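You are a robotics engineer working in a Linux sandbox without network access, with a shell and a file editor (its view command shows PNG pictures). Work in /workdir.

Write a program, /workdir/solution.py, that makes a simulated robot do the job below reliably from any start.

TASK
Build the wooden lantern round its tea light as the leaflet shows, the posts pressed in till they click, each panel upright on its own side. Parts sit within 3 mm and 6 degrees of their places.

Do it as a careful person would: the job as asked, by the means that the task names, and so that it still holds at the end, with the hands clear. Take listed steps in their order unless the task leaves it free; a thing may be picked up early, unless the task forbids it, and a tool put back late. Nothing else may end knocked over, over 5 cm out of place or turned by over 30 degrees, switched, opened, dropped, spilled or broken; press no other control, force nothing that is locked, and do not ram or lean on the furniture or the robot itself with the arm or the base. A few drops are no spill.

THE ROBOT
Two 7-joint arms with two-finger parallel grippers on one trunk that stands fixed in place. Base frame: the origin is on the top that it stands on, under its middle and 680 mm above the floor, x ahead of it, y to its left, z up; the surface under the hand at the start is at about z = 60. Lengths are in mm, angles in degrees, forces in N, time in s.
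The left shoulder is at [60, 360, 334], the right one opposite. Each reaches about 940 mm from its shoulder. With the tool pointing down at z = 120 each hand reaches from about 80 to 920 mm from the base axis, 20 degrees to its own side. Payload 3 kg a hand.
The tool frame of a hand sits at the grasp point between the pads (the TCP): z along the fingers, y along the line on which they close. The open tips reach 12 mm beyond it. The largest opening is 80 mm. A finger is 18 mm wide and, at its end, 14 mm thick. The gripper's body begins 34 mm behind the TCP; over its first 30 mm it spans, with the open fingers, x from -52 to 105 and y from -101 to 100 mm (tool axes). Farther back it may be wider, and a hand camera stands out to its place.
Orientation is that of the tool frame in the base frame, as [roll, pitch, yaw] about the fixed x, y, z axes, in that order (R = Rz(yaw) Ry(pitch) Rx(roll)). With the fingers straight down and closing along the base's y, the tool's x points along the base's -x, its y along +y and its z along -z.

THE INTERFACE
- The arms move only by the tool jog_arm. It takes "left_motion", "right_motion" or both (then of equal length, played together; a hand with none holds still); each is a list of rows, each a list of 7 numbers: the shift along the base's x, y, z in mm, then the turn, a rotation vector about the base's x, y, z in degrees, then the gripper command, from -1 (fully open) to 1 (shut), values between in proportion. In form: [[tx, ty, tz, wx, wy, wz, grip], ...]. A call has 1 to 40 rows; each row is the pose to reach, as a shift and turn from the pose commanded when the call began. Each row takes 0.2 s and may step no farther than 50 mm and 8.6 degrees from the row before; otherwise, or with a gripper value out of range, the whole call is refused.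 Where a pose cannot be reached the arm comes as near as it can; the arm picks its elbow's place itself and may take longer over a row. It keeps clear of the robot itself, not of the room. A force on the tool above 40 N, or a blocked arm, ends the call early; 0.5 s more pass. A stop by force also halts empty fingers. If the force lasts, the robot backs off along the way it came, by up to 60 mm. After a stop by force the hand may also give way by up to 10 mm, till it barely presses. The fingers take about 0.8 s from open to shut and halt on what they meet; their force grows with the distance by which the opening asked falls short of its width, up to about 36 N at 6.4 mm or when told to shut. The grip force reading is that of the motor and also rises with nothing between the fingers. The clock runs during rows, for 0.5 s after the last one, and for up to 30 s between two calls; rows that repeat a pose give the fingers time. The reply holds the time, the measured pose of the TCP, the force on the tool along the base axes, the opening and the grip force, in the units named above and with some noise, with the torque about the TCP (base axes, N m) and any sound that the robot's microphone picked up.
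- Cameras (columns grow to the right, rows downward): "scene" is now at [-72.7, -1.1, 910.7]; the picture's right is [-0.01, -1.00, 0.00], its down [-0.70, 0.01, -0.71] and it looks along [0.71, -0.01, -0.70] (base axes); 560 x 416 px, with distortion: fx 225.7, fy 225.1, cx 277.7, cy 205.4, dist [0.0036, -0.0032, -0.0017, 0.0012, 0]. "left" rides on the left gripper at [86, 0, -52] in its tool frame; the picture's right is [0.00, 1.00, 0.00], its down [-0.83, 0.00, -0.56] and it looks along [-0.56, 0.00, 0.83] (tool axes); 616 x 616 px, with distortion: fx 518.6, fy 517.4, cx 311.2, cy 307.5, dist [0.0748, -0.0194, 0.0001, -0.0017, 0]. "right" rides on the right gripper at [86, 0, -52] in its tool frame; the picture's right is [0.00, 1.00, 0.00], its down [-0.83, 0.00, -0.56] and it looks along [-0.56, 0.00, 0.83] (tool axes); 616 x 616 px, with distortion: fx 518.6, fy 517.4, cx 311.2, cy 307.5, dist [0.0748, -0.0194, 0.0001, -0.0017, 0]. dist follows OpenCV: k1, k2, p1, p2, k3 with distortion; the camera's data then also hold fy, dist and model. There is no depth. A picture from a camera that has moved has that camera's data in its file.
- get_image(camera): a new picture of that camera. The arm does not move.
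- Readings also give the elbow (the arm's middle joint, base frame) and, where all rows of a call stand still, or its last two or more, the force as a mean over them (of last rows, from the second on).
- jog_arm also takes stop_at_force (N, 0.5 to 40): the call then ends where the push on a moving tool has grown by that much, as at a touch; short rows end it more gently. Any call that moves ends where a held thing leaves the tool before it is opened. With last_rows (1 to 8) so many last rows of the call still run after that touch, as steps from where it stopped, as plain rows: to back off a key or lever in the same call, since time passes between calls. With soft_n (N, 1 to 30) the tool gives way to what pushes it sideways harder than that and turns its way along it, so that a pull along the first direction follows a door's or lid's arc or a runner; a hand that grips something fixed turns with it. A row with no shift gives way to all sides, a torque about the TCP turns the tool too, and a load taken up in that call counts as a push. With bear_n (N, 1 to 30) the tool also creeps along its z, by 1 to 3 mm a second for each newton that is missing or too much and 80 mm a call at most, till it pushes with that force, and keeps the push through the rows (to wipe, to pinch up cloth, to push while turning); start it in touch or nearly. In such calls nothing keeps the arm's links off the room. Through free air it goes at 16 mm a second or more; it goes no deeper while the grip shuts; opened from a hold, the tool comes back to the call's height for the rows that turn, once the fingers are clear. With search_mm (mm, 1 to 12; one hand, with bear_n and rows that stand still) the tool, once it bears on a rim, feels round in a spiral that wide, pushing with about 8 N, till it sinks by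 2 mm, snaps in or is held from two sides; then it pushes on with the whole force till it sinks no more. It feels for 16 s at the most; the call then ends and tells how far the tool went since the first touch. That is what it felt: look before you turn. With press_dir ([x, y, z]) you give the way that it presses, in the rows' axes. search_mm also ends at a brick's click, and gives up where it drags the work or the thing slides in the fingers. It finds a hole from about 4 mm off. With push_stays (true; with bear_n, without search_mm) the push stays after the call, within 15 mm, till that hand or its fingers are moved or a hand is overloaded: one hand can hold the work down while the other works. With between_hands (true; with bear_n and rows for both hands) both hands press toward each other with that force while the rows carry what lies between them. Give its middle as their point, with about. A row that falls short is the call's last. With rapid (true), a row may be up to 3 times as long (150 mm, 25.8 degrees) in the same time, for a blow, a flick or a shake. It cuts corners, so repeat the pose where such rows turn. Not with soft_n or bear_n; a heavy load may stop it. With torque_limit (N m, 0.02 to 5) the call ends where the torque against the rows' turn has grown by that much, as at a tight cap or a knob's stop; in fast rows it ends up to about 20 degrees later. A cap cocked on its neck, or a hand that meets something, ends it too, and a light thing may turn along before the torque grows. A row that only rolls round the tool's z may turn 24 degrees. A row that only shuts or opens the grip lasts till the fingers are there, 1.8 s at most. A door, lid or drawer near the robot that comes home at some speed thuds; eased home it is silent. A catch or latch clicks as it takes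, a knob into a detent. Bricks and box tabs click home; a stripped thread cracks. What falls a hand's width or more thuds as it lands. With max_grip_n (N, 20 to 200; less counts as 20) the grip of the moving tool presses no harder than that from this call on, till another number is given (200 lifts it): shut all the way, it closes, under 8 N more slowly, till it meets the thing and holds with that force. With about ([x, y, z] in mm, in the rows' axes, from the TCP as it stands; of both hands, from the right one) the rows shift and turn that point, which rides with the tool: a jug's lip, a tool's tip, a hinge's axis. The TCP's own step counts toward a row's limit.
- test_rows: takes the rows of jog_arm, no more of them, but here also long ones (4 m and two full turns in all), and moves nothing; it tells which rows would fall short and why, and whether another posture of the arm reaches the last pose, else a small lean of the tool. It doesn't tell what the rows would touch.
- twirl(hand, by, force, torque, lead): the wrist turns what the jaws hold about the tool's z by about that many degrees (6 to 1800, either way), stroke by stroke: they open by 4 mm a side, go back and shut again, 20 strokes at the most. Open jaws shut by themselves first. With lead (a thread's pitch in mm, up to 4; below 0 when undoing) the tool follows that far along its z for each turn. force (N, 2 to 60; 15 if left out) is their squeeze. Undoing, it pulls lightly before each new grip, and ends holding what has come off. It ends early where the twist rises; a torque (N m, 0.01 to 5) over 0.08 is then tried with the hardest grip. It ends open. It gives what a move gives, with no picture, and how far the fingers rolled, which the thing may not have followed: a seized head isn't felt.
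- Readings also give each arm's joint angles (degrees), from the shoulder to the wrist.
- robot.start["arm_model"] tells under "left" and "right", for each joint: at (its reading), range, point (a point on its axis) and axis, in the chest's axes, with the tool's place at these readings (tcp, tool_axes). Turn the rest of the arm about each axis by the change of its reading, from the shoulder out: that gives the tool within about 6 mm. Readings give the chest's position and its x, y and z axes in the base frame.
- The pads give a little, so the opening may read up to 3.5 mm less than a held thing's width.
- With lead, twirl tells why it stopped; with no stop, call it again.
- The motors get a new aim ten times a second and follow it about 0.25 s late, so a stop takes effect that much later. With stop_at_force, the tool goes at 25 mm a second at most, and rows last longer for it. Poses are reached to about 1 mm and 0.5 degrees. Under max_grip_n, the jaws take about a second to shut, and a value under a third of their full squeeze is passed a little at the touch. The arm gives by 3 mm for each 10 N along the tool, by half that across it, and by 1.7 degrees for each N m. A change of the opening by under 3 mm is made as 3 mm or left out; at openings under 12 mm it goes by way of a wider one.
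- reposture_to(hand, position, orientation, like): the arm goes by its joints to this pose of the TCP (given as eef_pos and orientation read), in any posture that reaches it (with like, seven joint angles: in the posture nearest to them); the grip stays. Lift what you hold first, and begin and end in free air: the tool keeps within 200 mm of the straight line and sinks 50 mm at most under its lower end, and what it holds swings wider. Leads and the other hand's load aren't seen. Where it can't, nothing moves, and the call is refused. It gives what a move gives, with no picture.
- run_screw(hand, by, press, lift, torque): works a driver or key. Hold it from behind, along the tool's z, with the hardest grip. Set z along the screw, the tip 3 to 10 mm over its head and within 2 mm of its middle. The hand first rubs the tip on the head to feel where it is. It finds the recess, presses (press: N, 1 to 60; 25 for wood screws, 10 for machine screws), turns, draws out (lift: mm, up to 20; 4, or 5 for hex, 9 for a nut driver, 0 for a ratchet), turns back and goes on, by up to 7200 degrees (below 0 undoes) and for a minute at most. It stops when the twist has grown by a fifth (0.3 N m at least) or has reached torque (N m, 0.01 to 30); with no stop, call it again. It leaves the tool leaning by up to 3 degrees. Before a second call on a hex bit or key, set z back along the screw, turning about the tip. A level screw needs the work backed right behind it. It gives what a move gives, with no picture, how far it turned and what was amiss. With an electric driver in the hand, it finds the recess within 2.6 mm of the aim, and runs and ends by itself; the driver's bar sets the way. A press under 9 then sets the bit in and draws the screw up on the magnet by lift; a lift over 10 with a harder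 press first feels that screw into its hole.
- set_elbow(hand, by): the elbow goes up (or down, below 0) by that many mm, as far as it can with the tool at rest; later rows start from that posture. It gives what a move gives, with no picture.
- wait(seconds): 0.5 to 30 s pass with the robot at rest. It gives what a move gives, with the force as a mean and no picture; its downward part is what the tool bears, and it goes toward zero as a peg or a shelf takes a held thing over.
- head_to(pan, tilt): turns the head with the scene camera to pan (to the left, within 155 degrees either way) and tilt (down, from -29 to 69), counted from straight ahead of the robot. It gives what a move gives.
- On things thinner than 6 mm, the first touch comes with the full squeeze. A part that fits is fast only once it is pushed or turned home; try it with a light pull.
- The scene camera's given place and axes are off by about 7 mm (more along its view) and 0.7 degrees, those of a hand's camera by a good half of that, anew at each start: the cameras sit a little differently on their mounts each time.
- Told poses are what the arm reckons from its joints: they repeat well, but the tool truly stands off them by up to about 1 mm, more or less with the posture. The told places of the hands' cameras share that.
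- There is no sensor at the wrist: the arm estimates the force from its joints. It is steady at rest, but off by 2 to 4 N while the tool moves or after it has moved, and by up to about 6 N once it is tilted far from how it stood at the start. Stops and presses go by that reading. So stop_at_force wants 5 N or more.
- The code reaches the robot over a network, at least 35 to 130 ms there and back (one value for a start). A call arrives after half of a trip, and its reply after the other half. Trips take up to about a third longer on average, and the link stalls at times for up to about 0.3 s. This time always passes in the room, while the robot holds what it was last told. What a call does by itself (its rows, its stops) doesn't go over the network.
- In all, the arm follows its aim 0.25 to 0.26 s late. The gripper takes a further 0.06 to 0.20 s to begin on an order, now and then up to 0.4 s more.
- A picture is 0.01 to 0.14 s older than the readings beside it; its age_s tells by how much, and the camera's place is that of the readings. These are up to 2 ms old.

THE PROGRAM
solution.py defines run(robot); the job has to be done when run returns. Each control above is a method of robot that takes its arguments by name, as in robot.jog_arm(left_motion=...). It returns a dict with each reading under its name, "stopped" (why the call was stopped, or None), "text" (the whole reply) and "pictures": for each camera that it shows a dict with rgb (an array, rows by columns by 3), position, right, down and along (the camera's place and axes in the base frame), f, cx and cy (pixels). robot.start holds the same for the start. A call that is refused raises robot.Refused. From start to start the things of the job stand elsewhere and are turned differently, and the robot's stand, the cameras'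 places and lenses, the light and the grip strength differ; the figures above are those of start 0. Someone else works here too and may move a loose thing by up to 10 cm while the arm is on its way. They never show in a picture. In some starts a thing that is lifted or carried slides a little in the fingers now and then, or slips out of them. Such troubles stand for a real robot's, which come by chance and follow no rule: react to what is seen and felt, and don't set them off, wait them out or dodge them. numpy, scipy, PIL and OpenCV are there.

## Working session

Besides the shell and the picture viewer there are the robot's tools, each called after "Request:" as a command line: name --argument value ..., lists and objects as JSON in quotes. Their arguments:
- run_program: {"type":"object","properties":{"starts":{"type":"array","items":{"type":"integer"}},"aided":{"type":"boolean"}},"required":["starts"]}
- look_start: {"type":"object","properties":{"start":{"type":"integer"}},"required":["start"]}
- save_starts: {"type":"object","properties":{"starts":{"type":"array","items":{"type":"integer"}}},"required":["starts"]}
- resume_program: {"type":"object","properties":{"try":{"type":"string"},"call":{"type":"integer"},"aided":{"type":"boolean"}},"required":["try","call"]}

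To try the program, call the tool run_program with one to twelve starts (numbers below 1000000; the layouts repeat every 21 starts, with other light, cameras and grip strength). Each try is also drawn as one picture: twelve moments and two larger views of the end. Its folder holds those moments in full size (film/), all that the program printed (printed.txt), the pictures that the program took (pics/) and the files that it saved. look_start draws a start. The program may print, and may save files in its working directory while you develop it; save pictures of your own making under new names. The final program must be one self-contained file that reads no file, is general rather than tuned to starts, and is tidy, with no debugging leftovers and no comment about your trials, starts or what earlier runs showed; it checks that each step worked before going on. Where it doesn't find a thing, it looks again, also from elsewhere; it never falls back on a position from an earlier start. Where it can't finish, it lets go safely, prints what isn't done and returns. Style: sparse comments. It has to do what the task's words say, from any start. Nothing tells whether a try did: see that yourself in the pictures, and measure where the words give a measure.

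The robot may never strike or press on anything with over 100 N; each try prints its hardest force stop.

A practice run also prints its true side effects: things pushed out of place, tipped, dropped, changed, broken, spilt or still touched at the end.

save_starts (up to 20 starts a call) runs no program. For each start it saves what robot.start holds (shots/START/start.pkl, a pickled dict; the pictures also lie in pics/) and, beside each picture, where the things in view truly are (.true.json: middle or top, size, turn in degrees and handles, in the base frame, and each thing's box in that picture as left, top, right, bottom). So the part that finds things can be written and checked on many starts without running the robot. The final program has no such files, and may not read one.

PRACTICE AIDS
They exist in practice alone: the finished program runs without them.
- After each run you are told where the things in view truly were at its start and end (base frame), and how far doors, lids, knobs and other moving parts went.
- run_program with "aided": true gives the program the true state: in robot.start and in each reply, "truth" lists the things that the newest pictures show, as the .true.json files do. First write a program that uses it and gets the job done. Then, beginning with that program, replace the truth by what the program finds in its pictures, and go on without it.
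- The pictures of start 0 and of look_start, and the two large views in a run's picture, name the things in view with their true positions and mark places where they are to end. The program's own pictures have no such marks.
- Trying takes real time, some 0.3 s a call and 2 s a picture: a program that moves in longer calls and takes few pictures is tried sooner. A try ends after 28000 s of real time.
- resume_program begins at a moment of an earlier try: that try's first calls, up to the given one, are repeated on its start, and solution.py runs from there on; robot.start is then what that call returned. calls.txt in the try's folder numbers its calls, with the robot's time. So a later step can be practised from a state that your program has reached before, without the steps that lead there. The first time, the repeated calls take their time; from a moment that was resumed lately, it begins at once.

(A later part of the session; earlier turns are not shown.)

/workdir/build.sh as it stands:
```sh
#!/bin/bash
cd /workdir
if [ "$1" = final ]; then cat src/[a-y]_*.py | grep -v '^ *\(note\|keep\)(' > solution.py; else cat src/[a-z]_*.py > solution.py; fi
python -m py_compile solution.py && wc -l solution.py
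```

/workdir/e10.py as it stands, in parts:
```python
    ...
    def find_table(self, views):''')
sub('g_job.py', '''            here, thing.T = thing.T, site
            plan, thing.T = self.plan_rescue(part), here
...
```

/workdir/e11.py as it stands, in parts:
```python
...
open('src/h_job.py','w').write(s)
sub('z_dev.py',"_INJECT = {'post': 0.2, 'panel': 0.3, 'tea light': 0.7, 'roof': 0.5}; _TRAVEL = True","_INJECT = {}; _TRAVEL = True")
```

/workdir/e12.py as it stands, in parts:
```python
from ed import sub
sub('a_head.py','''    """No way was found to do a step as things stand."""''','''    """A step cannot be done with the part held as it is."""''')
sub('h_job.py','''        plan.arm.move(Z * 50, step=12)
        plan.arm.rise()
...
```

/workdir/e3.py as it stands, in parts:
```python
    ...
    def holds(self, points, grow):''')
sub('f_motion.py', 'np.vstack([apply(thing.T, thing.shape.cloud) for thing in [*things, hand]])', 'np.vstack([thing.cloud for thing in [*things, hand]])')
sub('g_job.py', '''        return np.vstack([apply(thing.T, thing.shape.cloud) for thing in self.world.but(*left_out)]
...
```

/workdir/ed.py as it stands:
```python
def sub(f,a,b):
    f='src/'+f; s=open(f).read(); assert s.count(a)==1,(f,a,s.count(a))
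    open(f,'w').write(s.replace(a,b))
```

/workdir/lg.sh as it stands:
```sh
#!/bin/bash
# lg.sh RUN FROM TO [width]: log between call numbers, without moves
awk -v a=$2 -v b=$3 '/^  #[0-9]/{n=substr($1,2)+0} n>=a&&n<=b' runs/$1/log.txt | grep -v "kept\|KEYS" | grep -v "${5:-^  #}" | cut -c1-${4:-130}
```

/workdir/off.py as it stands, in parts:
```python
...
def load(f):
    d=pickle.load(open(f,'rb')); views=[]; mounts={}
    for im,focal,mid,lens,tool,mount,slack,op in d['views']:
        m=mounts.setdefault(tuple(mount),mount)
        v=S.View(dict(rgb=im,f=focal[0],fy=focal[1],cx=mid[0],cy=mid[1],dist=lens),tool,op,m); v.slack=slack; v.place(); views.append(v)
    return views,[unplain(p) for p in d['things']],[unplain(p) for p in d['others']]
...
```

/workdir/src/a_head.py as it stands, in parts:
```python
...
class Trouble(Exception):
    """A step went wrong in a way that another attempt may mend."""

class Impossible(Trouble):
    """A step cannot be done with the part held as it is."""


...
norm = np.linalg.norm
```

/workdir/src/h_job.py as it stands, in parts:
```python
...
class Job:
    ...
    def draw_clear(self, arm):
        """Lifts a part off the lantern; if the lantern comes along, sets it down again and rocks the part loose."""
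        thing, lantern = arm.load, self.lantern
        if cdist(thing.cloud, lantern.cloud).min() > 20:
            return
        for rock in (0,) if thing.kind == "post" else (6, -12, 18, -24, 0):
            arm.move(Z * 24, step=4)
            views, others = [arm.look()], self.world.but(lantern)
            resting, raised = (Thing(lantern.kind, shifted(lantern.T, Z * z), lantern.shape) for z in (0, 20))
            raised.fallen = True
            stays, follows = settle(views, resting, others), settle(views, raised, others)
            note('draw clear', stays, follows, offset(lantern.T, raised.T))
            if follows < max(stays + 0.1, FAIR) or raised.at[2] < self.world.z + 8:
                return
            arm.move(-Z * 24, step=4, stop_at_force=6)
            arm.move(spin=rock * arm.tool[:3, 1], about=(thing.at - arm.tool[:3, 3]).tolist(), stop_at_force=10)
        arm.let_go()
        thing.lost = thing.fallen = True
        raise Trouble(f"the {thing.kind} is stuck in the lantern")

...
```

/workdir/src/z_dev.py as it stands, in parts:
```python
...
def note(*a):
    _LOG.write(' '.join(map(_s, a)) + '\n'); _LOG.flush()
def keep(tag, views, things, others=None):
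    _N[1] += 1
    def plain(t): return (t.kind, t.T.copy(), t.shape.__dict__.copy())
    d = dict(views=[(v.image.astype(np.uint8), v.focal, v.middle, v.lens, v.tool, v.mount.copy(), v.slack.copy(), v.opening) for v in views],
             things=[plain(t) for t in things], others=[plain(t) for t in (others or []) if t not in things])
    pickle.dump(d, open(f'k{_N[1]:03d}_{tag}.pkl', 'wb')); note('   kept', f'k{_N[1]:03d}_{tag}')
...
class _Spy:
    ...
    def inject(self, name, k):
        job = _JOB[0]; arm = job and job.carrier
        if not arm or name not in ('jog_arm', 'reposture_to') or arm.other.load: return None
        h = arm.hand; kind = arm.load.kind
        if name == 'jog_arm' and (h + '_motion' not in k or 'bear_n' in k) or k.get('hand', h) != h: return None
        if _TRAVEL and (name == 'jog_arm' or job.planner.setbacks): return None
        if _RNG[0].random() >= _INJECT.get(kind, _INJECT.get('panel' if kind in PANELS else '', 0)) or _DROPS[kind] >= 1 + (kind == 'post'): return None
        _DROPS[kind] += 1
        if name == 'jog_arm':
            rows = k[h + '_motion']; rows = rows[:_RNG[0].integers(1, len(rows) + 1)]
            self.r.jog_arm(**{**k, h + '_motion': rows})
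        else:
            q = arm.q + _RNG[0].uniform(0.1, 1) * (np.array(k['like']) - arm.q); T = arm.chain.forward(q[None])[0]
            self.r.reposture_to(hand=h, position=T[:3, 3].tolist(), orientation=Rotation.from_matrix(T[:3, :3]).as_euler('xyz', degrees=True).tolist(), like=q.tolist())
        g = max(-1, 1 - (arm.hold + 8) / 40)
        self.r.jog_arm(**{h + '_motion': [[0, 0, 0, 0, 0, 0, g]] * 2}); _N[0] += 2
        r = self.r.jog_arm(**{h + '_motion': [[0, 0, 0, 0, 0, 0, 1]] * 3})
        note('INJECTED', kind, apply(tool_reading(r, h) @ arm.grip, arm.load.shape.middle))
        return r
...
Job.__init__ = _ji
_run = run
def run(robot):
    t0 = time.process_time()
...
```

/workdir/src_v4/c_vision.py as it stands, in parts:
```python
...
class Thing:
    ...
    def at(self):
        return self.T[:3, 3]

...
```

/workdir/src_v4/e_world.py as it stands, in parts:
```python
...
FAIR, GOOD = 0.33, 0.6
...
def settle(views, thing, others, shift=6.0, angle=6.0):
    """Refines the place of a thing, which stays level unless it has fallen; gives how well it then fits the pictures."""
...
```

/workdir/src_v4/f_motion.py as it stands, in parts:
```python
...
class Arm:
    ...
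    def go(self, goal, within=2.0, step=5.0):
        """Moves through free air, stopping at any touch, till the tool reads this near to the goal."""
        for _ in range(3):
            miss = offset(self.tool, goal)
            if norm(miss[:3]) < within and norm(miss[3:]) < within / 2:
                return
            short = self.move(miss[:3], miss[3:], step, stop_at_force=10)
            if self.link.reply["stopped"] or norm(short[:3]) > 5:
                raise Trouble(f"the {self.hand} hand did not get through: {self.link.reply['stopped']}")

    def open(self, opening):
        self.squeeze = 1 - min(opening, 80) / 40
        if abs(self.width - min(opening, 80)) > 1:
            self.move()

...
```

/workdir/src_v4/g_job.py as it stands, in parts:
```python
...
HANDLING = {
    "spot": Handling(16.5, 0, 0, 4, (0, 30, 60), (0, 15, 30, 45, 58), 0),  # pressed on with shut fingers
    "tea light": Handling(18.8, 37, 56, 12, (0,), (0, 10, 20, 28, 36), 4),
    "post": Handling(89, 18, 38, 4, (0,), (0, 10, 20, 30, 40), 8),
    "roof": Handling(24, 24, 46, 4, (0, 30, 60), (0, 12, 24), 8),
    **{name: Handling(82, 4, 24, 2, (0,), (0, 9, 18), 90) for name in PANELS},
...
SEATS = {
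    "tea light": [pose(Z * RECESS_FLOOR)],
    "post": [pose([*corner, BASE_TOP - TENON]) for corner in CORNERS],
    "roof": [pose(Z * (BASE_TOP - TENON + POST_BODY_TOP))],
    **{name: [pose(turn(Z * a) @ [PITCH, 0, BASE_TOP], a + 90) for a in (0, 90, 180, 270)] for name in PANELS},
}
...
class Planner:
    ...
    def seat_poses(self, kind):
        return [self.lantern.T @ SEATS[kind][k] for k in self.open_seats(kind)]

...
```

```bash
cd /workdir; F="TRUE \(house\|star\|heart\|panel\|leaf\|brass\|lantern roof\|batt\|post h\)"; ./lg.sh 023_start38 452 469 140 "^XX" | grep -v "$F\|corner" | head -60; ./lg.sh 023_start41 143 149 140 "^XX" | grep  "^load\|^INJ\|  #"
```

```text
  #452 t688.7 jog l [  0.03  -0.13 -12.98  -0.01   0.14  -0.31   1.  ] -> [727.9  29.2 246.7] F [ 2.7  0.5 -0.5] w 4.00 37.30  
      TRUE fir panel 728 29 209 144 0
  #453 t689.4 jog l [ 0.23  0.27  0.62  0.29  0.04 -0.01  1.  ] -> [728.   30.3 248. ] F [ 0.7  0.6 -0.4] w 4.00 37.10  
      TRUE fir panel 728 30 211 144 0
  #454 t690.2 jog l [ 0.13 -0.83 -0.68  0.29  0.04 -0.01  1.  ] -> [727.9  29.3 246.6] F [ 0.6  1.4 -1.2] w 4.00 37.20  
      TRUE fir panel 728 30 209 144 0
track lantern 0.87 518 [-0.56 -0.02  0.05 -0.02  0.1   0.04] [703.01  -4.44  60.29] -36.28
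load [-0.08  0.03 -0.04  0.   -0.05 -0.04] (0.89, 66) or [-0.01  0.03 -0.38  0.   -0.19 -0.03] (0.90, 66)
  #457 t692.3 jog l [-0.21  0.18  0.37 -0.2   0.17 -0.01  1.  ] -> [728.1  29.  247.9] F [ 1.4  1.2 -0.1] w 4.00 36.90  
      TRUE fir panel 728 30 210 144 0
  #458 t693.0 jog l [-0.41  0.48 -0.63 -0.2   0.17 -0.01  1.  ] -> [728.   29.6 246.7] F [-0.5  0.7 -0.7] w 4.00 37.00  
      TRUE fir panel 727 30 209 144 1
  #459 t693.8 jog l [-0.31 -0.12  0.57  0.31 -0.32 -0.01  1.  ] -> [727.9  29.3 247.8] F [-0.6  2.1 -0.8] w 4.00 37.00  
      TRUE fir panel 727 30 210 144 0
before [ -0.46  -0.11 -93.53  -0.2    0.17  -0.  ]
  #460 t694.6 jog l [-0. -0. -2.  0.  0.  0.  1.] -> [727.8  29.5 245.4] F [0.9 0.3 1. ] w 4.00 37.20  
      TRUE fir panel 727 30 208 144 1
INJECTED fir [728.29  29.58 205.71]
  #463 t697.9 jog l [-0. -0. -2.  0.  0.  0.  1.] -> [727.9  29.5 243.2] F [-0.1  1.3  0.2] w 2.90 36.70  
      TRUE fir panel 731 27 190 144 6
  #464 t698.6 jog l [-0. -0. -2.  0.  0.  0.  1.] -> [727.9  29.4 243.1] F [-0.9  1.6  3.2] w 2.90 36.10  
  #465 t699.4 jog l [-0. -0. -2.  0.  0.  0.  1.] -> [727.7  29.4 242.7] F [0.4 1.  4.1] w 2.90 36.50  
      TRUE fir panel 731 27 189 144 6
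entry 2.90 88.43 [0.4 1.  4.1]
  #466 t705.6 jog l [0. 0. 0. 0. 0. 0. 1.] -> [728.3  30.3 232.9] F [ 0.   1.4 -0.2] w 2.90 36.90  stopped in row 3 (left hand): it sank and
    TEXT the left tool went since the first touch: [0.8, 0.9, -9.3]
    TEXT stopped in row 3 (left hand): it sank and bears again, or is held from two sides; the commanded pose is now the measured one
      TRUE lantern base 705 -4 67 144 1
      TRUE fir panel 733 27 180 144 5
searched 78.63 [ 0.   1.4 -0.2]
  #467 t709.5 jog l [ -0.    -0.   -75.63   0.     0.     0.     1.  ] -> [729.1  30.2 168.8] F [0.4 1.2 2.3] w 2.90 37.00  stopped in row 1
    TEXT stopped in row 16 (left hand): the force on the tool changed by as much as was asked; the commanded pose now lies on the row's line
      TRUE lantern base 710 -8 66 143 0
      TRUE fir panel 735 25 117 144 1
  #468 t711.2 jog l [-0. -0. -8.  0.  0.  0.  1.] -> [729.3  30.2 168.3] F [-5.9  2.6 13.3] w 2.90 36.60  
      TRUE lantern base 711 -8 66 143 0
      TRUE fir panel 736 25 117 144 0
seated False 14.03 [-5.9  2.6 13.3] False
  #469 t712.0 jog l [0.   0.   4.92 0.   0.   0.   1.  ] -> [729.2  30.3 168.5] F [-0.3  0.1  4.6] w 2.90 37.30  
  #143 t253.7 jog r [  0.18  -0.06 -12.92   0.11   0.13   0.     1.  ] -> [723.3  29.  164.5] F [-1.1  0.2  1.2] w 18.00 28.30  
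INJECTED post [723.33  27.82 127.91]
  #146 t257.0 jog r [ 0.18 -0.46 -0.42  0.11  0.13  0.    1.  ] -> [723.4  27.8 164. ] F [-0.1  0.2  1.3] w 17.60 28.40  
  #147 t257.7 jog r [0.09 0.74 0.08 0.11 0.13 0.   1.  ] -> [724.4  28.9 164.3] F [0.7 0.2 1.6] w 17.60 27.60  
load [-0.53 -0.06 -0.28  0.01  0.17 -0.01] (0.66, 71) or [ 3.23 -0.04 13.37  0.02  4.47  0.01] (0.58, 87)
```

```bash
cd /workdir; cat > e13.py <<'EOF'
from ed import sub
import re
for f in ('a_head.py','g_job.py','h_job.py'):
    s=open('src/'+f).read().replace('Impossible','Blocked'); open('src/'+f,'w').write(s)
sub('a_head.py','''    """A step cannot be done with the part held as it is."""''','''    """The planned way is barred; a part in hand has to be set down and taken afresh."""''')
sub('f_motion.py','''raise Trouble(f"the {self.hand} hand did not get through''','''raise Blocked(f"the {self.hand} hand did not get through''')
sub('h_job.py','''settle(views, resting, others), settle(views, raised, others)''','''settle(views, resting, others, 10), settle(views, raised, others, 8)''')
sub('h_job.py','''follows < max(stays + 0.1, FAIR)''','''follows < max(stays + 0.1, 0.48)''')
sub('h_job.py','''            note('draw clear', stays''','''            keep('draw', views, [resting, raised], others)
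            note('draw clear', stays''')
sub('z_dev.py','''        if _RNG[0].random() >=''','''        if _LOW and (job.planner.setbacks or kind not in SEATS or name != 'jog_arm' or not any(norm(arm.load.at[:2] - T[:2, 3]) < 5 and -3 < arm.load.at[2] - T[2, 3] - HANDLING[kind].entry < 18 for T in job.planner.seat_poses(kind))): return None
        if _RNG[0].random() >=''')
s=open('src/z_dev.py').read()
s=re.sub(r"_INJECT = \{.*\n","_INJECT = {'post': 0.15, 'panel': 0.3, 'tea light': 0.3, 'roof': 0.3}; _TRAVEL = False; _LOW = True; _HIDE = [True]\n",s)
s=s.replace("_run = run\n",'''_insert = Job.insert
def _ins(self, arm, level):
    r = _insert(self, arm, level)
    if _HIDE[0] and len(self.planner.fitted) == 2 + _N[0] % 3 and self.link.clicks:
        _HIDE[0] = False; self.link.clicks -= 1; note('INJECTED hidden click'); return False
    return r
Job.insert = _ins
_run = run
''')
open('src/z_dev.py','w').write(s)
EOF
python e13.py; ./build.sh
```

```text
2231 solution.py
```

Request:
run_program --starts '[24,26,30,33,42]' --aided true

```text
start 24: the program ran to its end; ended at 1301 s after 846 calls; force stops 0; side effects: none; picture: runs/024_start24/film.png
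truly, at the start (base frame, mm): lantern base middle [197.0, -19.0, 6.0], turned -132.0 degrees; battery tea light middle [402.0, -55.0, 18.0], turned -21.0 degrees; fir panel middle [423.0, -222.0, 49.0], turned -122.0 degrees; house panel middle [367.0, -310.0, 49.0], turned -122.0 degrees; star panel middle [367.0, 234.0, 49.0], turned -83.0 degrees; heart panel middle [379.0, 131.0, 49.0], turned -83.0 degrees; lantern roof middle [218.0, -228.0, 17.0], turned -103.0 degrees; corner post middle [166.0, 205.0, 58.0], turned -101.0 degrees; corner post middle [225.0, 194.0, 58.0], turned -101.0 degrees; corner post middle [155.0, 146.0, 58.0], turned -101.0 degrees; corner post middle [214.0, 135.0, 58.0], turned -101.0 degrees; leaflet middle [609.0, -70.0, 133.0], turned -90.0 degrees; letter t type middle [355.0, 360.0, 12.0], turned -97.0 degrees; panel holder middle [373.0, 183.0, 11.0], turned -83.0 degrees; brass heart middle [367.0, 420.0, 12.0], turned -86.0 degrees; panel holder middle [395.0, -266.0, 11.0], turned -122.0 degrees
truly, at the end (base frame, mm): lantern base middle [195.0, -28.0, 6.0], turned -131.0 degrees; house panel middle [226.0, -56.0, 57.0], turned -131.0 degrees; star panel middle [163.0, -1.0, 57.0], turned -132.0 degrees; lantern roof middle [194.0, -28.0, 119.0], turned 138.0 degrees; corner post middle [254.0, -24.0, 57.0], turned -41.0 degrees; corner post middle [191.0, 31.0, 57.0], turned -131.0 degrees; corner post middle [198.0, -87.0, 57.0], turned -41.0 degrees; corner post middle [135.0, -32.0, 57.0], turned 49.0 degrees; leaflet middle [544.0, 600.0, 133.0], turned -90.0 degrees
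Setback: the tea light slipped out of the fingers.
Setback: the post did not go into its seat.
Setback: the fir has slid in the fingers.
Setback: the house has slid in the fingers.
Setback: the star has slid in the fingers.
Setback: the heart has slid in the fingers.
Setback: the roof slipped out of the fingers.
The lantern is built.

start 26: the program ran to its end; ended at 1304 s after 860 calls; force stops 1, the hardest at 42 N; side effects: none; picture: runs/024_start26/film.png
truly, at the start (base frame, mm): lantern base middle [308.0, -84.0, 6.0], turned 84.0 degrees; battery tea light middle [437.0, -86.0, 18.0], turned 117.0 degrees; fir panel middle [438.0, -237.0, 49.0], turned -102.0 degrees; house panel middle [416.0, -339.0, 49.0], turned -102.0 degrees; star panel middle [450.0, 139.0, 49.0], turned -91.0 degrees; heart panel middle [449.0, 35.0, 49.0], turned -91.0 degrees; lantern roof middle [162.0, -208.0, 17.0], turned 91.0 degrees; corner post middle [261.0, 93.0, 58.0], turned -70.0 degrees; corner post middle [318.0, 113.0, 58.0], turned -70.0 degrees; corner post middle [282.0, 36.0, 58.0], turned -70.0 degrees; corner post middle [339.0, 57.0, 58.0], turned -70.0 degrees; panel holder middle [427.0, -288.0, 11.0], turned -102.0 degrees; leaflet middle [604.0, -79.0, 133.0], turned -88.0 degrees; panel holder middle [450.0, 87.0, 11.0], turned -91.0 degrees; letter t type middle [355.0, 360.0, 12.0], turned -97.0 degrees; post holder middle [300.0, 75.0, 11.0], turned -70.0 degrees
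truly, at the end (base frame, mm): lantern base middle [317.0, -86.0, 6.0], turned 84.0 degrees; fir panel middle [359.0, -90.0, 57.0], turned -96.0 degrees; heart panel middle [275.0, -82.0, 57.0], turned -96.0 degrees; lantern roof middle [317.0, -86.0, 119.0], turned -6.0 degrees; corner post middle [363.0, -48.0, 57.0], turned -95.0 degrees; corner post middle [271.0, -124.0, 57.0], turned -96.0 degrees; corner post middle [355.0, -132.0, 57.0], turned -96.0 degrees; corner post middle [279.0, -40.0, 57.0], turned -95.0 degrees; leaflet middle [544.0, 600.0, 133.0], turned -90.0 degrees
Setback: the tea light slipped out of the fingers.
Setback: the post slipped out of the fingers.
Setback: the post is stuck in the lantern.
Setback: the post did not go into its seat.
Setback: the fir slipped out of the fingers.
Setback: the house has slid in the fingers.
Setback: the house slipped out of the fingers.
Setback: the star has slid in the fingers.
Setback: the heart slipped out of the fingers.
Setback: the roof slipped out of the fingers.
The lantern is built.

start 30: the program ran to its end; ended at 1433 s after 991 calls; force stops 1, the hardest at 43 N; side effects: none; picture: runs/024_start30/film.png
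truly, at the start (base frame, mm): lantern base middle [235.0, -38.0, 6.0], turned 94.0 degrees; battery tea light middle [390.0, -72.0, 18.0], turned 71.0 degrees; fir panel middle [435.0, -213.0, 49.0], turned -90.0 degrees; house panel middle [435.0, -317.0, 49.0], turned -90.0 degrees; star panel middle [406.0, 246.0, 49.0], turned -91.0 degrees; heart panel middle [404.0, 142.0, 49.0], turned -91.0 degrees; lantern roof middle [195.0, -225.0, 17.0], turned 81.0 degrees; corner post middle [230.0, 184.0, 58.0], turned -54.0 degrees; corner post middle [278.0, 220.0, 58.0], turned -54.0 degrees; corner post middle [265.0, 136.0, 58.0], turned -54.0 degrees; corner post middle [314.0, 172.0, 58.0], turned -54.0 degrees; leaflet middle [606.0, -181.0, 133.0], turned -89.0 degrees; panel holder middle [405.0, 194.0, 11.0], turned -91.0 degrees; panel holder middle [435.0, -265.0, 11.0], turned -90.0 degrees; letter t type middle [355.0, 360.0, 12.0], turned -97.0 degrees; brass heart middle [367.0, 420.0, 12.0], turned -86.0 degrees
truly, at the end (base frame, mm): lantern base middle [240.0, -31.0, 6.0], turned 89.0 degrees; fir panel middle [199.0, -31.0, 57.0], turned -91.0 degrees; heart panel middle [283.0, -32.0, 57.0], turned -91.0 degrees; lantern roof middle [240.0, -31.0, 119.0], turned 89.0 degrees; corner post middle [199.0, 11.0, 57.0], turned -91.0 degrees; corner post middle [283.0, 10.0, 57.0], turned -91.0 degrees; corner post middle [282.0, -74.0, 57.0], turned -91.0 degrees; corner post middle [198.0, -73.0, 57.0], turned -1.0 degrees; leaflet middle [544.0, 600.0, 133.0], turned -90.0 degrees
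Setback: the tea light does not show in its seat.
Setback: the post is stuck in the lantern.
Setback: the fir has slid in the fingers.
Setback: the house slipped out of the fingers.
Setback: the right hand did not get through: stopped in row 20 (right hand): the force on the tool changed by as much as was asked; the commanded pose now lies on the row's line, as far along as the tool got.
Setback: the star did not go into its seat.
Setback: the heart slipped out of the fingers.
Setback: the roof did not go into its seat.
Setback: the lantern is not where it was.
Setback: the lantern was not found.
Setback: the lantern was not found.
The lantern is built.

start 33: the program ran to its end; ended at 1330 s after 911 calls; force stops 0; side effects: none; picture: runs/024_start33/film.png
truly, at the start (base frame, mm): lantern base middle [269.0, -97.0, 6.0], turned 19.0 degrees; battery tea light middle [436.0, -100.0, 18.0], turned -171.0 degrees; fir panel middle [419.0, -192.0, 49.0], turned -81.0 degrees; house panel middle [435.0, -295.0, 49.0], turned -81.0 degrees; star panel middle [368.0, 196.0, 49.0], turned -60.0 degrees; heart panel middle [420.0, 106.0, 49.0], turned -60.0 degrees; lantern roof middle [265.0, -317.0, 17.0], turned -121.0 degrees; corner post middle [166.0, 178.0, 58.0], turned -92.0 degrees; corner post middle [226.0, 176.0, 58.0], turned -92.0 degrees; corner post middle [163.0, 118.0, 58.0], turned -92.0 degrees; corner post middle [223.0, 116.0, 58.0], turned -92.0 degrees; leaflet middle [614.0, -60.0, 133.0], turned -90.0 degrees; panel holder middle [427.0, -243.0, 11.0], turned -81.0 degrees; panel holder middle [394.0, 151.0, 11.0], turned -60.0 degrees; letter t type middle [355.0, 360.0, 12.0], turned -97.0 degrees; brass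 heart middle [367.0, 420.0, 12.0], turned -86.0 degrees
truly, at the end (base frame, mm): lantern base middle [274.0, -95.0, 6.0], turned 21.0 degrees; fir panel middle [235.0, -110.0, 57.0], turned 111.0 degrees; house panel middle [289.0, -135.0, 57.0], turned -159.0 degrees; lantern roof middle [274.0, -95.0, 119.0], turned 110.0 degrees; corner post middle [299.0, -41.0, 57.0], turned -69.0 degrees; corner post middle [220.0, -71.0, 57.0], turned -69.0 degrees; corner post middle [328.0, -120.0, 57.0], turned -69.0 degrees; corner post middle [250.0, -149.0, 57.0], turned 21.0 degrees; leaflet middle [544.0, 600.0, 133.0], turned -90.0 degrees
Setback: the tea light slipped out of the fingers.
Setback: the post did not go into its seat.
Setback: the fir has slid in the fingers.
Setback: the fir did not go into its seat.
Setback: the house is not where it was.
Setback: the star has slid in the fingers.
Setback: the heart has slid in the fingers.
Setback: the heart is not where it was.
Setback: the roof has slid in the fingers.
The lantern is built.

start 42: the program ran to its end; ended at 1245 s after 831 calls; force stops 1, the hardest at 44 N; side effects: none; picture: runs/024_start42/film.png
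truly, at the start (base frame, mm): lantern base middle [876.0, 58.0, 66.0], turned 86.0 degrees; battery tea light middle [664.0, -14.0, 78.0], turned 26.0 degrees; fir panel middle [622.0, 153.0, 109.0], turned 96.0 degrees; house panel middle [612.0, 257.0, 109.0], turned 96.0 degrees; star panel middle [663.0, -257.0, 109.0], turned 111.0 degrees; heart panel middle [625.0, -160.0, 109.0], turned 111.0 degrees; lantern roof middle [841.0, 255.0, 77.0], turned -40.0 degrees; corner post middle [838.0, -247.0, 118.0], turned 93.0 degrees; corner post middle [778.0, -250.0, 118.0], turned 93.0 degrees; corner post middle [835.0, -187.0, 118.0], turned 93.0 degrees; corner post middle [775.0, -190.0, 118.0], turned 93.0 degrees; panel holder middle [644.0, -209.0, 71.0], turned 111.0 degrees; panel holder middle [617.0, 205.0, 71.0], turned 96.0 degrees; leaflet middle [456.0, -40.0, 193.0], turned 93.0 degrees; letter t type middle [695.0, -410.0, 72.0], turned 83.0 degrees; post holder middle [806.0, -218.0, 71.0], turned 93.0 degrees
truly, at the end (base frame, mm): lantern base middle [722.0, 68.0, 66.0], turned 74.0 degrees; star panel middle [710.0, 28.0, 117.0], turned 164.0 degrees; heart panel middle [681.0, 79.0, 117.0], turned -106.0 degrees; lantern roof middle [723.0, 68.0, 179.0], turned -16.0 degrees; corner post middle [751.0, 16.0, 117.0], turned 74.0 degrees; corner post middle [774.0, 97.0, 117.0], turned 74.0 degrees; corner post middle [670.0, 39.0, 117.0], turned 74.0 degrees; corner post middle [693.0, 120.0, 117.0], turned 74.0 degrees; leaflet middle [506.0, -650.0, 193.0], turned 90.0 degrees
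Setback: the tea light did not go into its seat.
Setback: the post did not go into its seat.
Setback: the post is stuck in the lantern.
Setback: the fir slipped out of the fingers.
Setback: the house slipped out of the fingers.
Setback: the star has slid in the fingers.
Setback: the heart slipped out of the fingers.
Setback: the roof has slid in the fingers.
The lantern is built.
```

```bash
cd /workdir; python st.py 024; grep -h "draw clear" runs/024*/log.txt | awk '{printf "%s/%s ", $3,$4}'; echo; grep -n "TROUBLE\|^INJ" runs/024_start30/log.txt | tail -8 | cut -c1-100
```

```text
start24 teL2 INJ [#67 SLIP jz40] poR3 poR3 INJ s [#183 post did not go into its seat ] SLIDE poR10r poR1 INJ poR3 s fiL3 INJ [#450 fir has slid in fingers ] fiL3 hoL1 INJ [#535 house has slid in fingers ] hoL1 stR3 INJ [#635 star has slid in fingers ] stR3 heR1 INJ [#731 heart has slid in fingers ] heR1 roL2 INJ [#816 SLIP jz150] cpu 187 | The lantern is built.
start26 teL1 INJ [#75 SLIP rz146] teL1r poL1 INJ s poL1 [#194 SLIP jz143] poL1r INJ [#262 post is stuck in lantern ] TOP poL2 INJ s [#370 post did not go into its seat ] poL2 poR1 fiL0 INJ [#501 SLIP jz187] hoL2 INJ [#564 house has slid in fingers ] hoL1 [#599 SLIP jz135] hoL3r stL1 INJ [#710 star has slid in fingers ] stL1 heL0 INJ [#787 SLIP jz186] roL2 INJ [#836 SLIP jz149] cpu 213 | The lantern is built.
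start30 teL1 INJ [#88 tea light does not show in its seat ] teL1r poL3 INJ poR2 s poR2 INJ INJ [#293 post is stuck in lantern ] TOP poR1 s fiL1 INJ [#442 fir has slid in fingers ] fiL2 hoL2 INJ [#527 SLIP jz182] stR1 INJ [#584 right hand did not get through: stopped in row 2] [#614 star did not go into its seat ] stR2 heR1 INJ [#698 SLIP jz187] roL2 INJ s [#774 roof did not go into its seat ] roL2 [#810 lantern is not where it was ] [#860 lantern was not found ] cpu 207 | The lantern is built.
start33 teL2 [#58 SLIP jz165] teL20r HAND poL4 s poR3 INJ s INJ INJ [#246 post did not go into its seat ] poR3 poR2 s poR3 s fiL0 INJ [#415 fir has slid in fingers ] fiL0 [#475 fir did not go into its seat ] fiL1 hoL1 [#531 house is not where it was ] hoL1 s stR2 INJ [#633 star has slid in fingers ] stR2 s heL1 INJ [#730 heart has slid in fingers ] heL1 [#751 heart is not where it was ] heL1 roL2 INJ [#849 roof has slid in fingers ] roL2 cpu 139 | The lantern is built.
start42 teL6 REF#61 INJ s REF#90 [#100 tea light did not go into its seat ] teL6 REF#132 SLIDE poR5 INJ s INJ [#241 post did not go into its seat ] poR6 poR2 INJ [#340 post is stuck in lantern ] TOP poR2 poR2 s fiL2 INJ [#520 SLIP jz247] hoL0 INJ [#572 SLIP jz246] stR1 INJ [#636 star has slid in fingers ] stR1 heR1 INJ [#715 SLIP jz247] roL2 INJ [#777 roof has slid in fingers ] roL2 s cpu 123 | The lantern is built.
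0.80/0.66 0.81/0.45 0.79/0.62 0.81/0.33 0.77/0.41 0.81/0.15 0.29/0.81 0.81/0.34 0.79/0.48 0.79/0.36 0.35/0.30 0.10/0.82 0.83/0.46 0.80/0.29 0.76/0.26 0.78/0.24 0.90/0.49 0.86/0.62 0.84/0.46 0.78/0.40 0.83/0.51 0.42/0.30 0.76/0.35 0.91/0.81 0.20/0.76 0.82/0.34 0.99/0.95 
1128:!!! TROUBLE the star did not go into its seat 
1258:INJECTED heart [284.12 -31.84 149.74]
1262:!!! TROUBLE the heart slipped out of the fingers 
1335:INJECTED roof [242.23 -31.19 126.19]
1394:!!! TROUBLE the roof did not go into its seat 
1437:!!! TROUBLE the lantern is not where it was 
1493:!!! TROUBLE the lantern was not found 
1550:!!! TROUBLE the lantern was not found 
```

```bash
cd /workdir; F="TRUE \(fir\|house\|star\|heart\|panel\|leaf\|brass\|batt\|post h\|corner\)"; ./lg.sh 024_start30 800 935 130 "^  #[0-9]* t[0-9.]* rep" | grep -v "$F" | grep -v "review \(leaf\|panel h\|post h\)" | head -60; ls runs/024_start30/k1[01]*
```

```text
  #801 t1134.9 jog l [ -6.3   -0.95 -31.21  -0.01   0.24   0.05  -0.15] -> [ 201.9 -222.7   51.4] F [ 0.   0.1 -0.1] w 46.00 0.10 
track roof 0.67 161 [ 0.07 -0.12 -0.07  0.01  0.1  -0.06] [ 196.47 -224.91    0.05] -8.87
  #804 t1137.7 jog l [ -4.67  -1.84 -23.64   0.     0.34  -0.01  -0.15] -> [ 197.4 -224.1   28.3] F [0.  0.6 0.1] w 46.00 0.00  
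  #805 t1138.8 jog l [-0.86 -0.75 -4.25 -0.13 -0.14  0.05 -0.15] -> [ 197.  -225.1   24.1] F [ 0.2 -0.1 -0.5] w 46.00 0.20  
  #806 t1140.4 jog l [0. 0. 0. 0. 0. 0. 1.] -> [ 197.  -225.1   24.1] F [ 0.5 -0.3 -0.5] w 24.00 31.30  
  #807 t1141.9 jog l [ 0.  0. 50.  0.  0.  0.  1.] -> [ 196.5 -224.7   73.6] F [ 0.9 -0.8 -1.9] w 24.00 31.10  
      TRUE lantern roof 196 -225 66 81 0
  #808 t1144.7 jog l [  0.     0.   122.03   0.     0.     0.     1.  ] -> [ 196.3 -224.9  195.9] F [-0.5 -0.2 -3.2] w 24.00 31.00
      TRUE lantern roof 196 -225 189 81 0
      TRUE lantern roof 243 -32 202 0 0
      TRUE lantern roof 242 -32 162 0 0
track lantern 0.46 212 [ 0.15  0.65 -0.43 -0.16 -0.08 -1.06] [242.51 -31.63  -0.39] -1.23
   find lantern 0.77 [212.5   15.49  53.8 ] [0. 0. 1.] -1.03
!!! TROUBLE the lantern is not where it was 
  #813 t1152.8 jog l [ 0.    0.   26.03  0.    0.    0.    1.  ] -> [242.  -32.1 195.3] F [ 0.5  0.6 -1.8] w 24.00 31.50  
      TRUE lantern roof 242 -32 188 0 0
      TRUE lantern roof 237 -26 301 3 29
      TRUE lantern roof 360 80 256 117 25
      TRUE lantern roof 360 79 256 117 25
      TRUE lantern roof 214 125 283 -145 36
      TRUE lantern roof 214 -95 284 -92 37
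      TRUE lantern roof 214 -94 283 -93 37
   review roof 0.11 148 [ 0.7  -0.15 -0.1   0.04  0.02 -0.34]
      TRUE lantern roof 360 46 303 -52 46
      TRUE lantern roof 360 209 256 117 25
      TRUE lantern roof 201 -49 274 31 12
      TRUE lantern roof 202 -49 274 31 12
      TRUE lantern roof 213 -5 284 -144 37
      TRUE lantern roof 213 -5 283 -144 37
   review roof 0.33 156 [ 0.33  0.1   0.16  0.02 -0.06  0.11]
      TRUE lantern roof 294 170 467 -113 42
      TRUE lantern roof 294 170 466 -113 42
      TRUE lantern roof 508 170 483 -112 46
      TRUE lantern roof 633 170 457 -118 22
      TRUE lantern roof 460 559 595 -116 32
      TRUE lantern roof 412 607 473 -119 12
      TRUE lantern roof 412 607 473 -120 12
   review roof 0.00 164 [ 3.65 -1.78 -0.04 -0.01 -0.01  6.95]
!!! TROUBLE the lantern was not found 
      TRUE lantern roof 465 267 380 -119 28
      TRUE lantern roof 248 16 303 -112 46
      TRUE lantern roof 249 16 303 -112 46
      TRUE lantern roof 308 144 256 148 25
      TRUE lantern roof 341 -81 256 57 25
      TRUE lantern roof 342 -80 256 57 25
      TRUE lantern roof 212 -113 274 -29 12
      TRUE lantern roof 212 -113 275 -29 12
   review roof 0.32 116 [-0.    0.26 -0.26  0.01  0.05  0.06]
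      TRUE lantern roof 385 -8 301 33 29
      TRUE lantern roof 308 274 256 147 25
      TRUE lantern roof 186 -10 287 -62 51
      TRUE lantern roof 159 -20 283 -114 36
   review roof 0.06 204 [ 0.17 -0.19 -0.4   0.04  0.    0.06]
      TRUE lantern roof 295 170 467 -113 42
      TRUE lantern roof 295 170 466 -113 42
      TRUE lantern roof 508 170 483 -112 46
      TRUE lantern roof 634 170 457 -118 22
      TRUE lantern roof 459 560 595 -116 32
      TRUE lantern roof 460 560 595 -116 32
      TRUE lantern roof 412 607 473 -120 12
runs/024_start30/k100_round.pkl
runs/024_start30/k101_close.pkl
runs/024_start30/k102_pick.pkl
runs/024_start30/k103_pick.pkl
runs/024_start30/k104_pick.pkl
runs/024_start30/k105_place.pkl
runs/024_start30/k106_place.pkl
runs/024_start30/k107_place.pkl
runs/024_start30/k108_draw.pkl
runs/024_start30/k109_round.pkl
runs/024_start30/k110_pick.pkl
runs/024_start30/k111_pick.pkl
runs/024_start30/k112_pick.pkl
runs/024_start30/k113_place.pkl
runs/024_start30/k114_round.pkl
runs/024_start30/k115_round.pkl
runs/024_start30/k116_round.pkl
runs/024_start30/k117_round.pkl
runs/024_start30/k118_round.pkl
runs/024_start30/k119_round.pkl
```

```bash
cd /workdir && ls && wc -l src/*.py && cat build.sh && cat src/z_dev.py
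```

```text
__pycache__
build.sh
col.py
crop.py
dev.py
e1.py
e10.py
e11.py
e12.py
e13.py
e2.py
e3.py
e4.py
e5.py
e6.py
e7.py
e8.py
e9.py
ed.py
exp1.py
kv.py
leafs.py
lg.sh
lib.py
m2.py
mont.py
o1.txt
o2.txt
off.py
pics
probe1.py
probe2.py
runs
shots
solution.py
src
src_v1
src_v2
src_v3
src_v4
st.py
start0
sv.py
t1.py
t10.py
t11.py
t12.py
t13.py
t14.py
t15.py
t16.py
t17.py
t18.py
t19.py
t2.py
t20.py
t21.py
t22.py
t22b.py
t3.py
t4.py
t5.py
t6.py
t7.py
t8.py
t9.py
tab.py
ts.py
v
    77 src/a_head.py
   268 src/b_shapes.py
   411 src/c_vision.py
    98 src/d_arm.py
   161 src/e_world.py
   288 src/f_motion.py
   360 src/g_job.py
   481 src/h_job.py
    87 src/z_dev.py
  2231 total
#!/bin/bash
cd /workdir
if [ "$1" = final ]; then cat src/[a-y]_*.py | grep -v '^ *\(note\|keep\)(' > solution.py; else cat src/[a-z]_*.py > solution.py; fi
python -m py_compile solution.py && wc -l solution.py


# ---- development only
import pickle, traceback, time, re
np.set_printoptions(precision=2, suppress=True, linewidth=200)
_LOG = open('log.txt', 'w'); _N = [0, 0]; _TRUTH = {}; _KEYS = set()
def _s(a):
    if isinstance(a, (float, np.floating)): return f'{a:.2f}'
    if isinstance(a, (list, tuple)): return '(' + ', '.join(map(_s, a)) + ')'
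    return str(a)
def note(*a):
    _LOG.write(' '.join(map(_s, a)) + '\n'); _LOG.flush()
def keep(tag, views, things, others=None):
    _N[1] += 1
    def plain(t): return (t.kind, t.T.copy(), t.shape.__dict__.copy())
    d = dict(views=[(v.image.astype(np.uint8), v.focal, v.middle, v.lens, v.tool, v.mount.copy(), v.slack.copy(), v.opening) for v in views],
             things=[plain(t) for t in things], others=[plain(t) for t in (others or []) if t not in things])
    pickle.dump(d, open(f'k{_N[1]:03d}_{tag}.pkl', 'wb')); note('   kept', f'k{_N[1]:03d}_{tag}')
_vinit = View.__init__
def _vi(self, picture, tool, opening, mount):
    _vinit(self, picture, tool, opening, mount); self.opening = opening
View.__init__ = _vi
class _Spy:
    def __init__(self, robot): self.r = robot; self.start = robot.start; self.Refused = robot.Refused; _KEYS.update(robot.start)
    def inject(self, name, k):
        job = _JOB[0]; arm = job and job.carrier
        if not arm or name not in ('jog_arm', 'reposture_to') or arm.other.load: return None
        h = arm.hand; kind = arm.load.kind
        if name == 'jog_arm' and (h + '_motion' not in k or 'bear_n' in k) or k.get('hand', h) != h: return None
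        if _TRAVEL and (name == 'jog_arm' or job.planner.setbacks): return None
        if _LOW and (job.planner.setbacks or kind not in SEATS or name != 'jog_arm' or not any(norm(arm.load.at[:2] - T[:2, 3]) < 5 and -3 < arm.load.at[2] - T[2, 3] - HANDLING[kind].entry < 18 for T in job.planner.seat_poses(kind))): return None
        if _RNG[0].random() >= _INJECT.get(kind, _INJECT.get('panel' if kind in PANELS else '', 0)) or _DROPS[kind] >= 1 + (kind == 'post'): return None
        _DROPS[kind] += 1
        if name == 'jog_arm':
            rows = k[h + '_motion']; rows = rows[:_RNG[0].integers(1, len(rows) + 1)]
            self.r.jog_arm(**{**k, h + '_motion': rows})
        else:
            q = arm.q + _RNG[0].uniform(0.1, 1) * (np.array(k['like']) - arm.q); T = arm.chain.forward(q[None])[0]
            self.r.reposture_to(hand=h, position=T[:3, 3].tolist(), orientation=Rotation.from_matrix(T[:3, :3]).as_euler('xyz', degrees=True).tolist(), like=q.tolist())
        g = max(-1, 1 - (arm.hold + 8) / 40)
        self.r.jog_arm(**{h + '_motion': [[0, 0, 0, 0, 0, 0, g]] * 2}); _N[0] += 2
        r = self.r.jog_arm(**{h + '_motion': [[0, 0, 0, 0, 0, 0, 1]] * 3})
        note('INJECTED', kind, apply(tool_reading(r, h) @ arm.grip, arm.load.shape.middle))
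        return r
    def __getattr__(self, name):
        def f(**k):
            _N[0] += 1
            try: r = self.inject(name, k) or getattr(self.r, name)(**k)
            except self.Refused as e:
                note(f'  #{_N[0]} {name} REFUSED', str(e)[:300]); raise
            if name not in ('get_image', 'wait', 'test_rows'):
                h = k.get('hand') or ('left' if 'left_motion' in k else 'right')
                what = np.array(k[h + '_motion'][-1]) if name == 'jog_arm' else np.array(k.get('position', [0]))
                extra = np.abs(np.array(k['like']) - r[h + '_joint angles']).max().round(1) if 'like' in k else ''
                note(f'  #{_N[0]} t{r["t"]:.1f} {name[:3]} {h[0]}', what, '->', np.array(r[h + '_eef_pos']), 'F', np.array(r[h + '_ft_force']), 'w', r[h + '_width'], r[h + '_finger_force'], extra, r['stopped'] or '')
            if set(r) - _KEYS: note('    KEYS', {k: r[k] for k in set(r) - _KEYS if k != 'pictures'}); _KEYS.update(r)
            for line in r['text'].split('\n'):
                if not re.match(r'(t|left_\w+|right_\w+|left_joint angles|right_joint angles|left_mean force|right_mean force|left joints allow.*|right joints allow.*|stops so far|chest position|chest axes|head pan, tilt|truth):', line) and name != 'get_image' and line.strip(): note('    TEXT', line[:400])
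            now = {}
            for t in r.get('truth') or []:
                now.setdefault(t['name'], []).append((*t['centre'], t['yaw'], t['tilt']))
            for n, L in now.items():
                for e in L:
                    if e not in _TRUTH.get(n, []) and 'type' not in n: note('      TRUE', n, *[int(x) for x in e])
                _TRUTH[n] = (L + _TRUTH.get(n, []))[:8] if len(L) > 1 or n in ('corner post', 'panel holder', 'leaflet') else L
            return r
        return f
_INJECT = {'post': 0.15, 'panel': 0.3, 'tea light': 0.3, 'roof': 0.3}; _TRAVEL = False; _LOW = True; _HIDE = [True]
_JOB = [None]; _RNG = [None]; _DROPS = collections.Counter()
_jinit = Job.__init__
def _ji(self, robot):
    _jinit(self, robot); _JOB[0] = self; _RNG[0] = np.random.default_rng(int(robot.start['pictures']['left']['rgb'].sum()))
Job.__init__ = _ji
_insert = Job.insert
def _ins(self, arm, level):
    r = _insert(self, arm, level)
    if _HIDE[0] and len(self.planner.fitted) == 2 + _N[0] % 3 and self.link.clicks:
        _HIDE[0] = False; self.link.clicks -= 1; note('INJECTED hidden click'); return False
    return r
Job.insert = _ins
_run = run
def run(robot):
    t0 = time.process_time()
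    try: _run(_Spy(robot))
    except Exception:
        note(traceback.format_exc()); print(traceback.format_exc()[-100:]); s = _Spy(robot); s.wait(seconds=2); [s.get_image(camera=c) for c in ('scene', 'left', 'right')]
    note('cpu', time.process_time() - t0)
```

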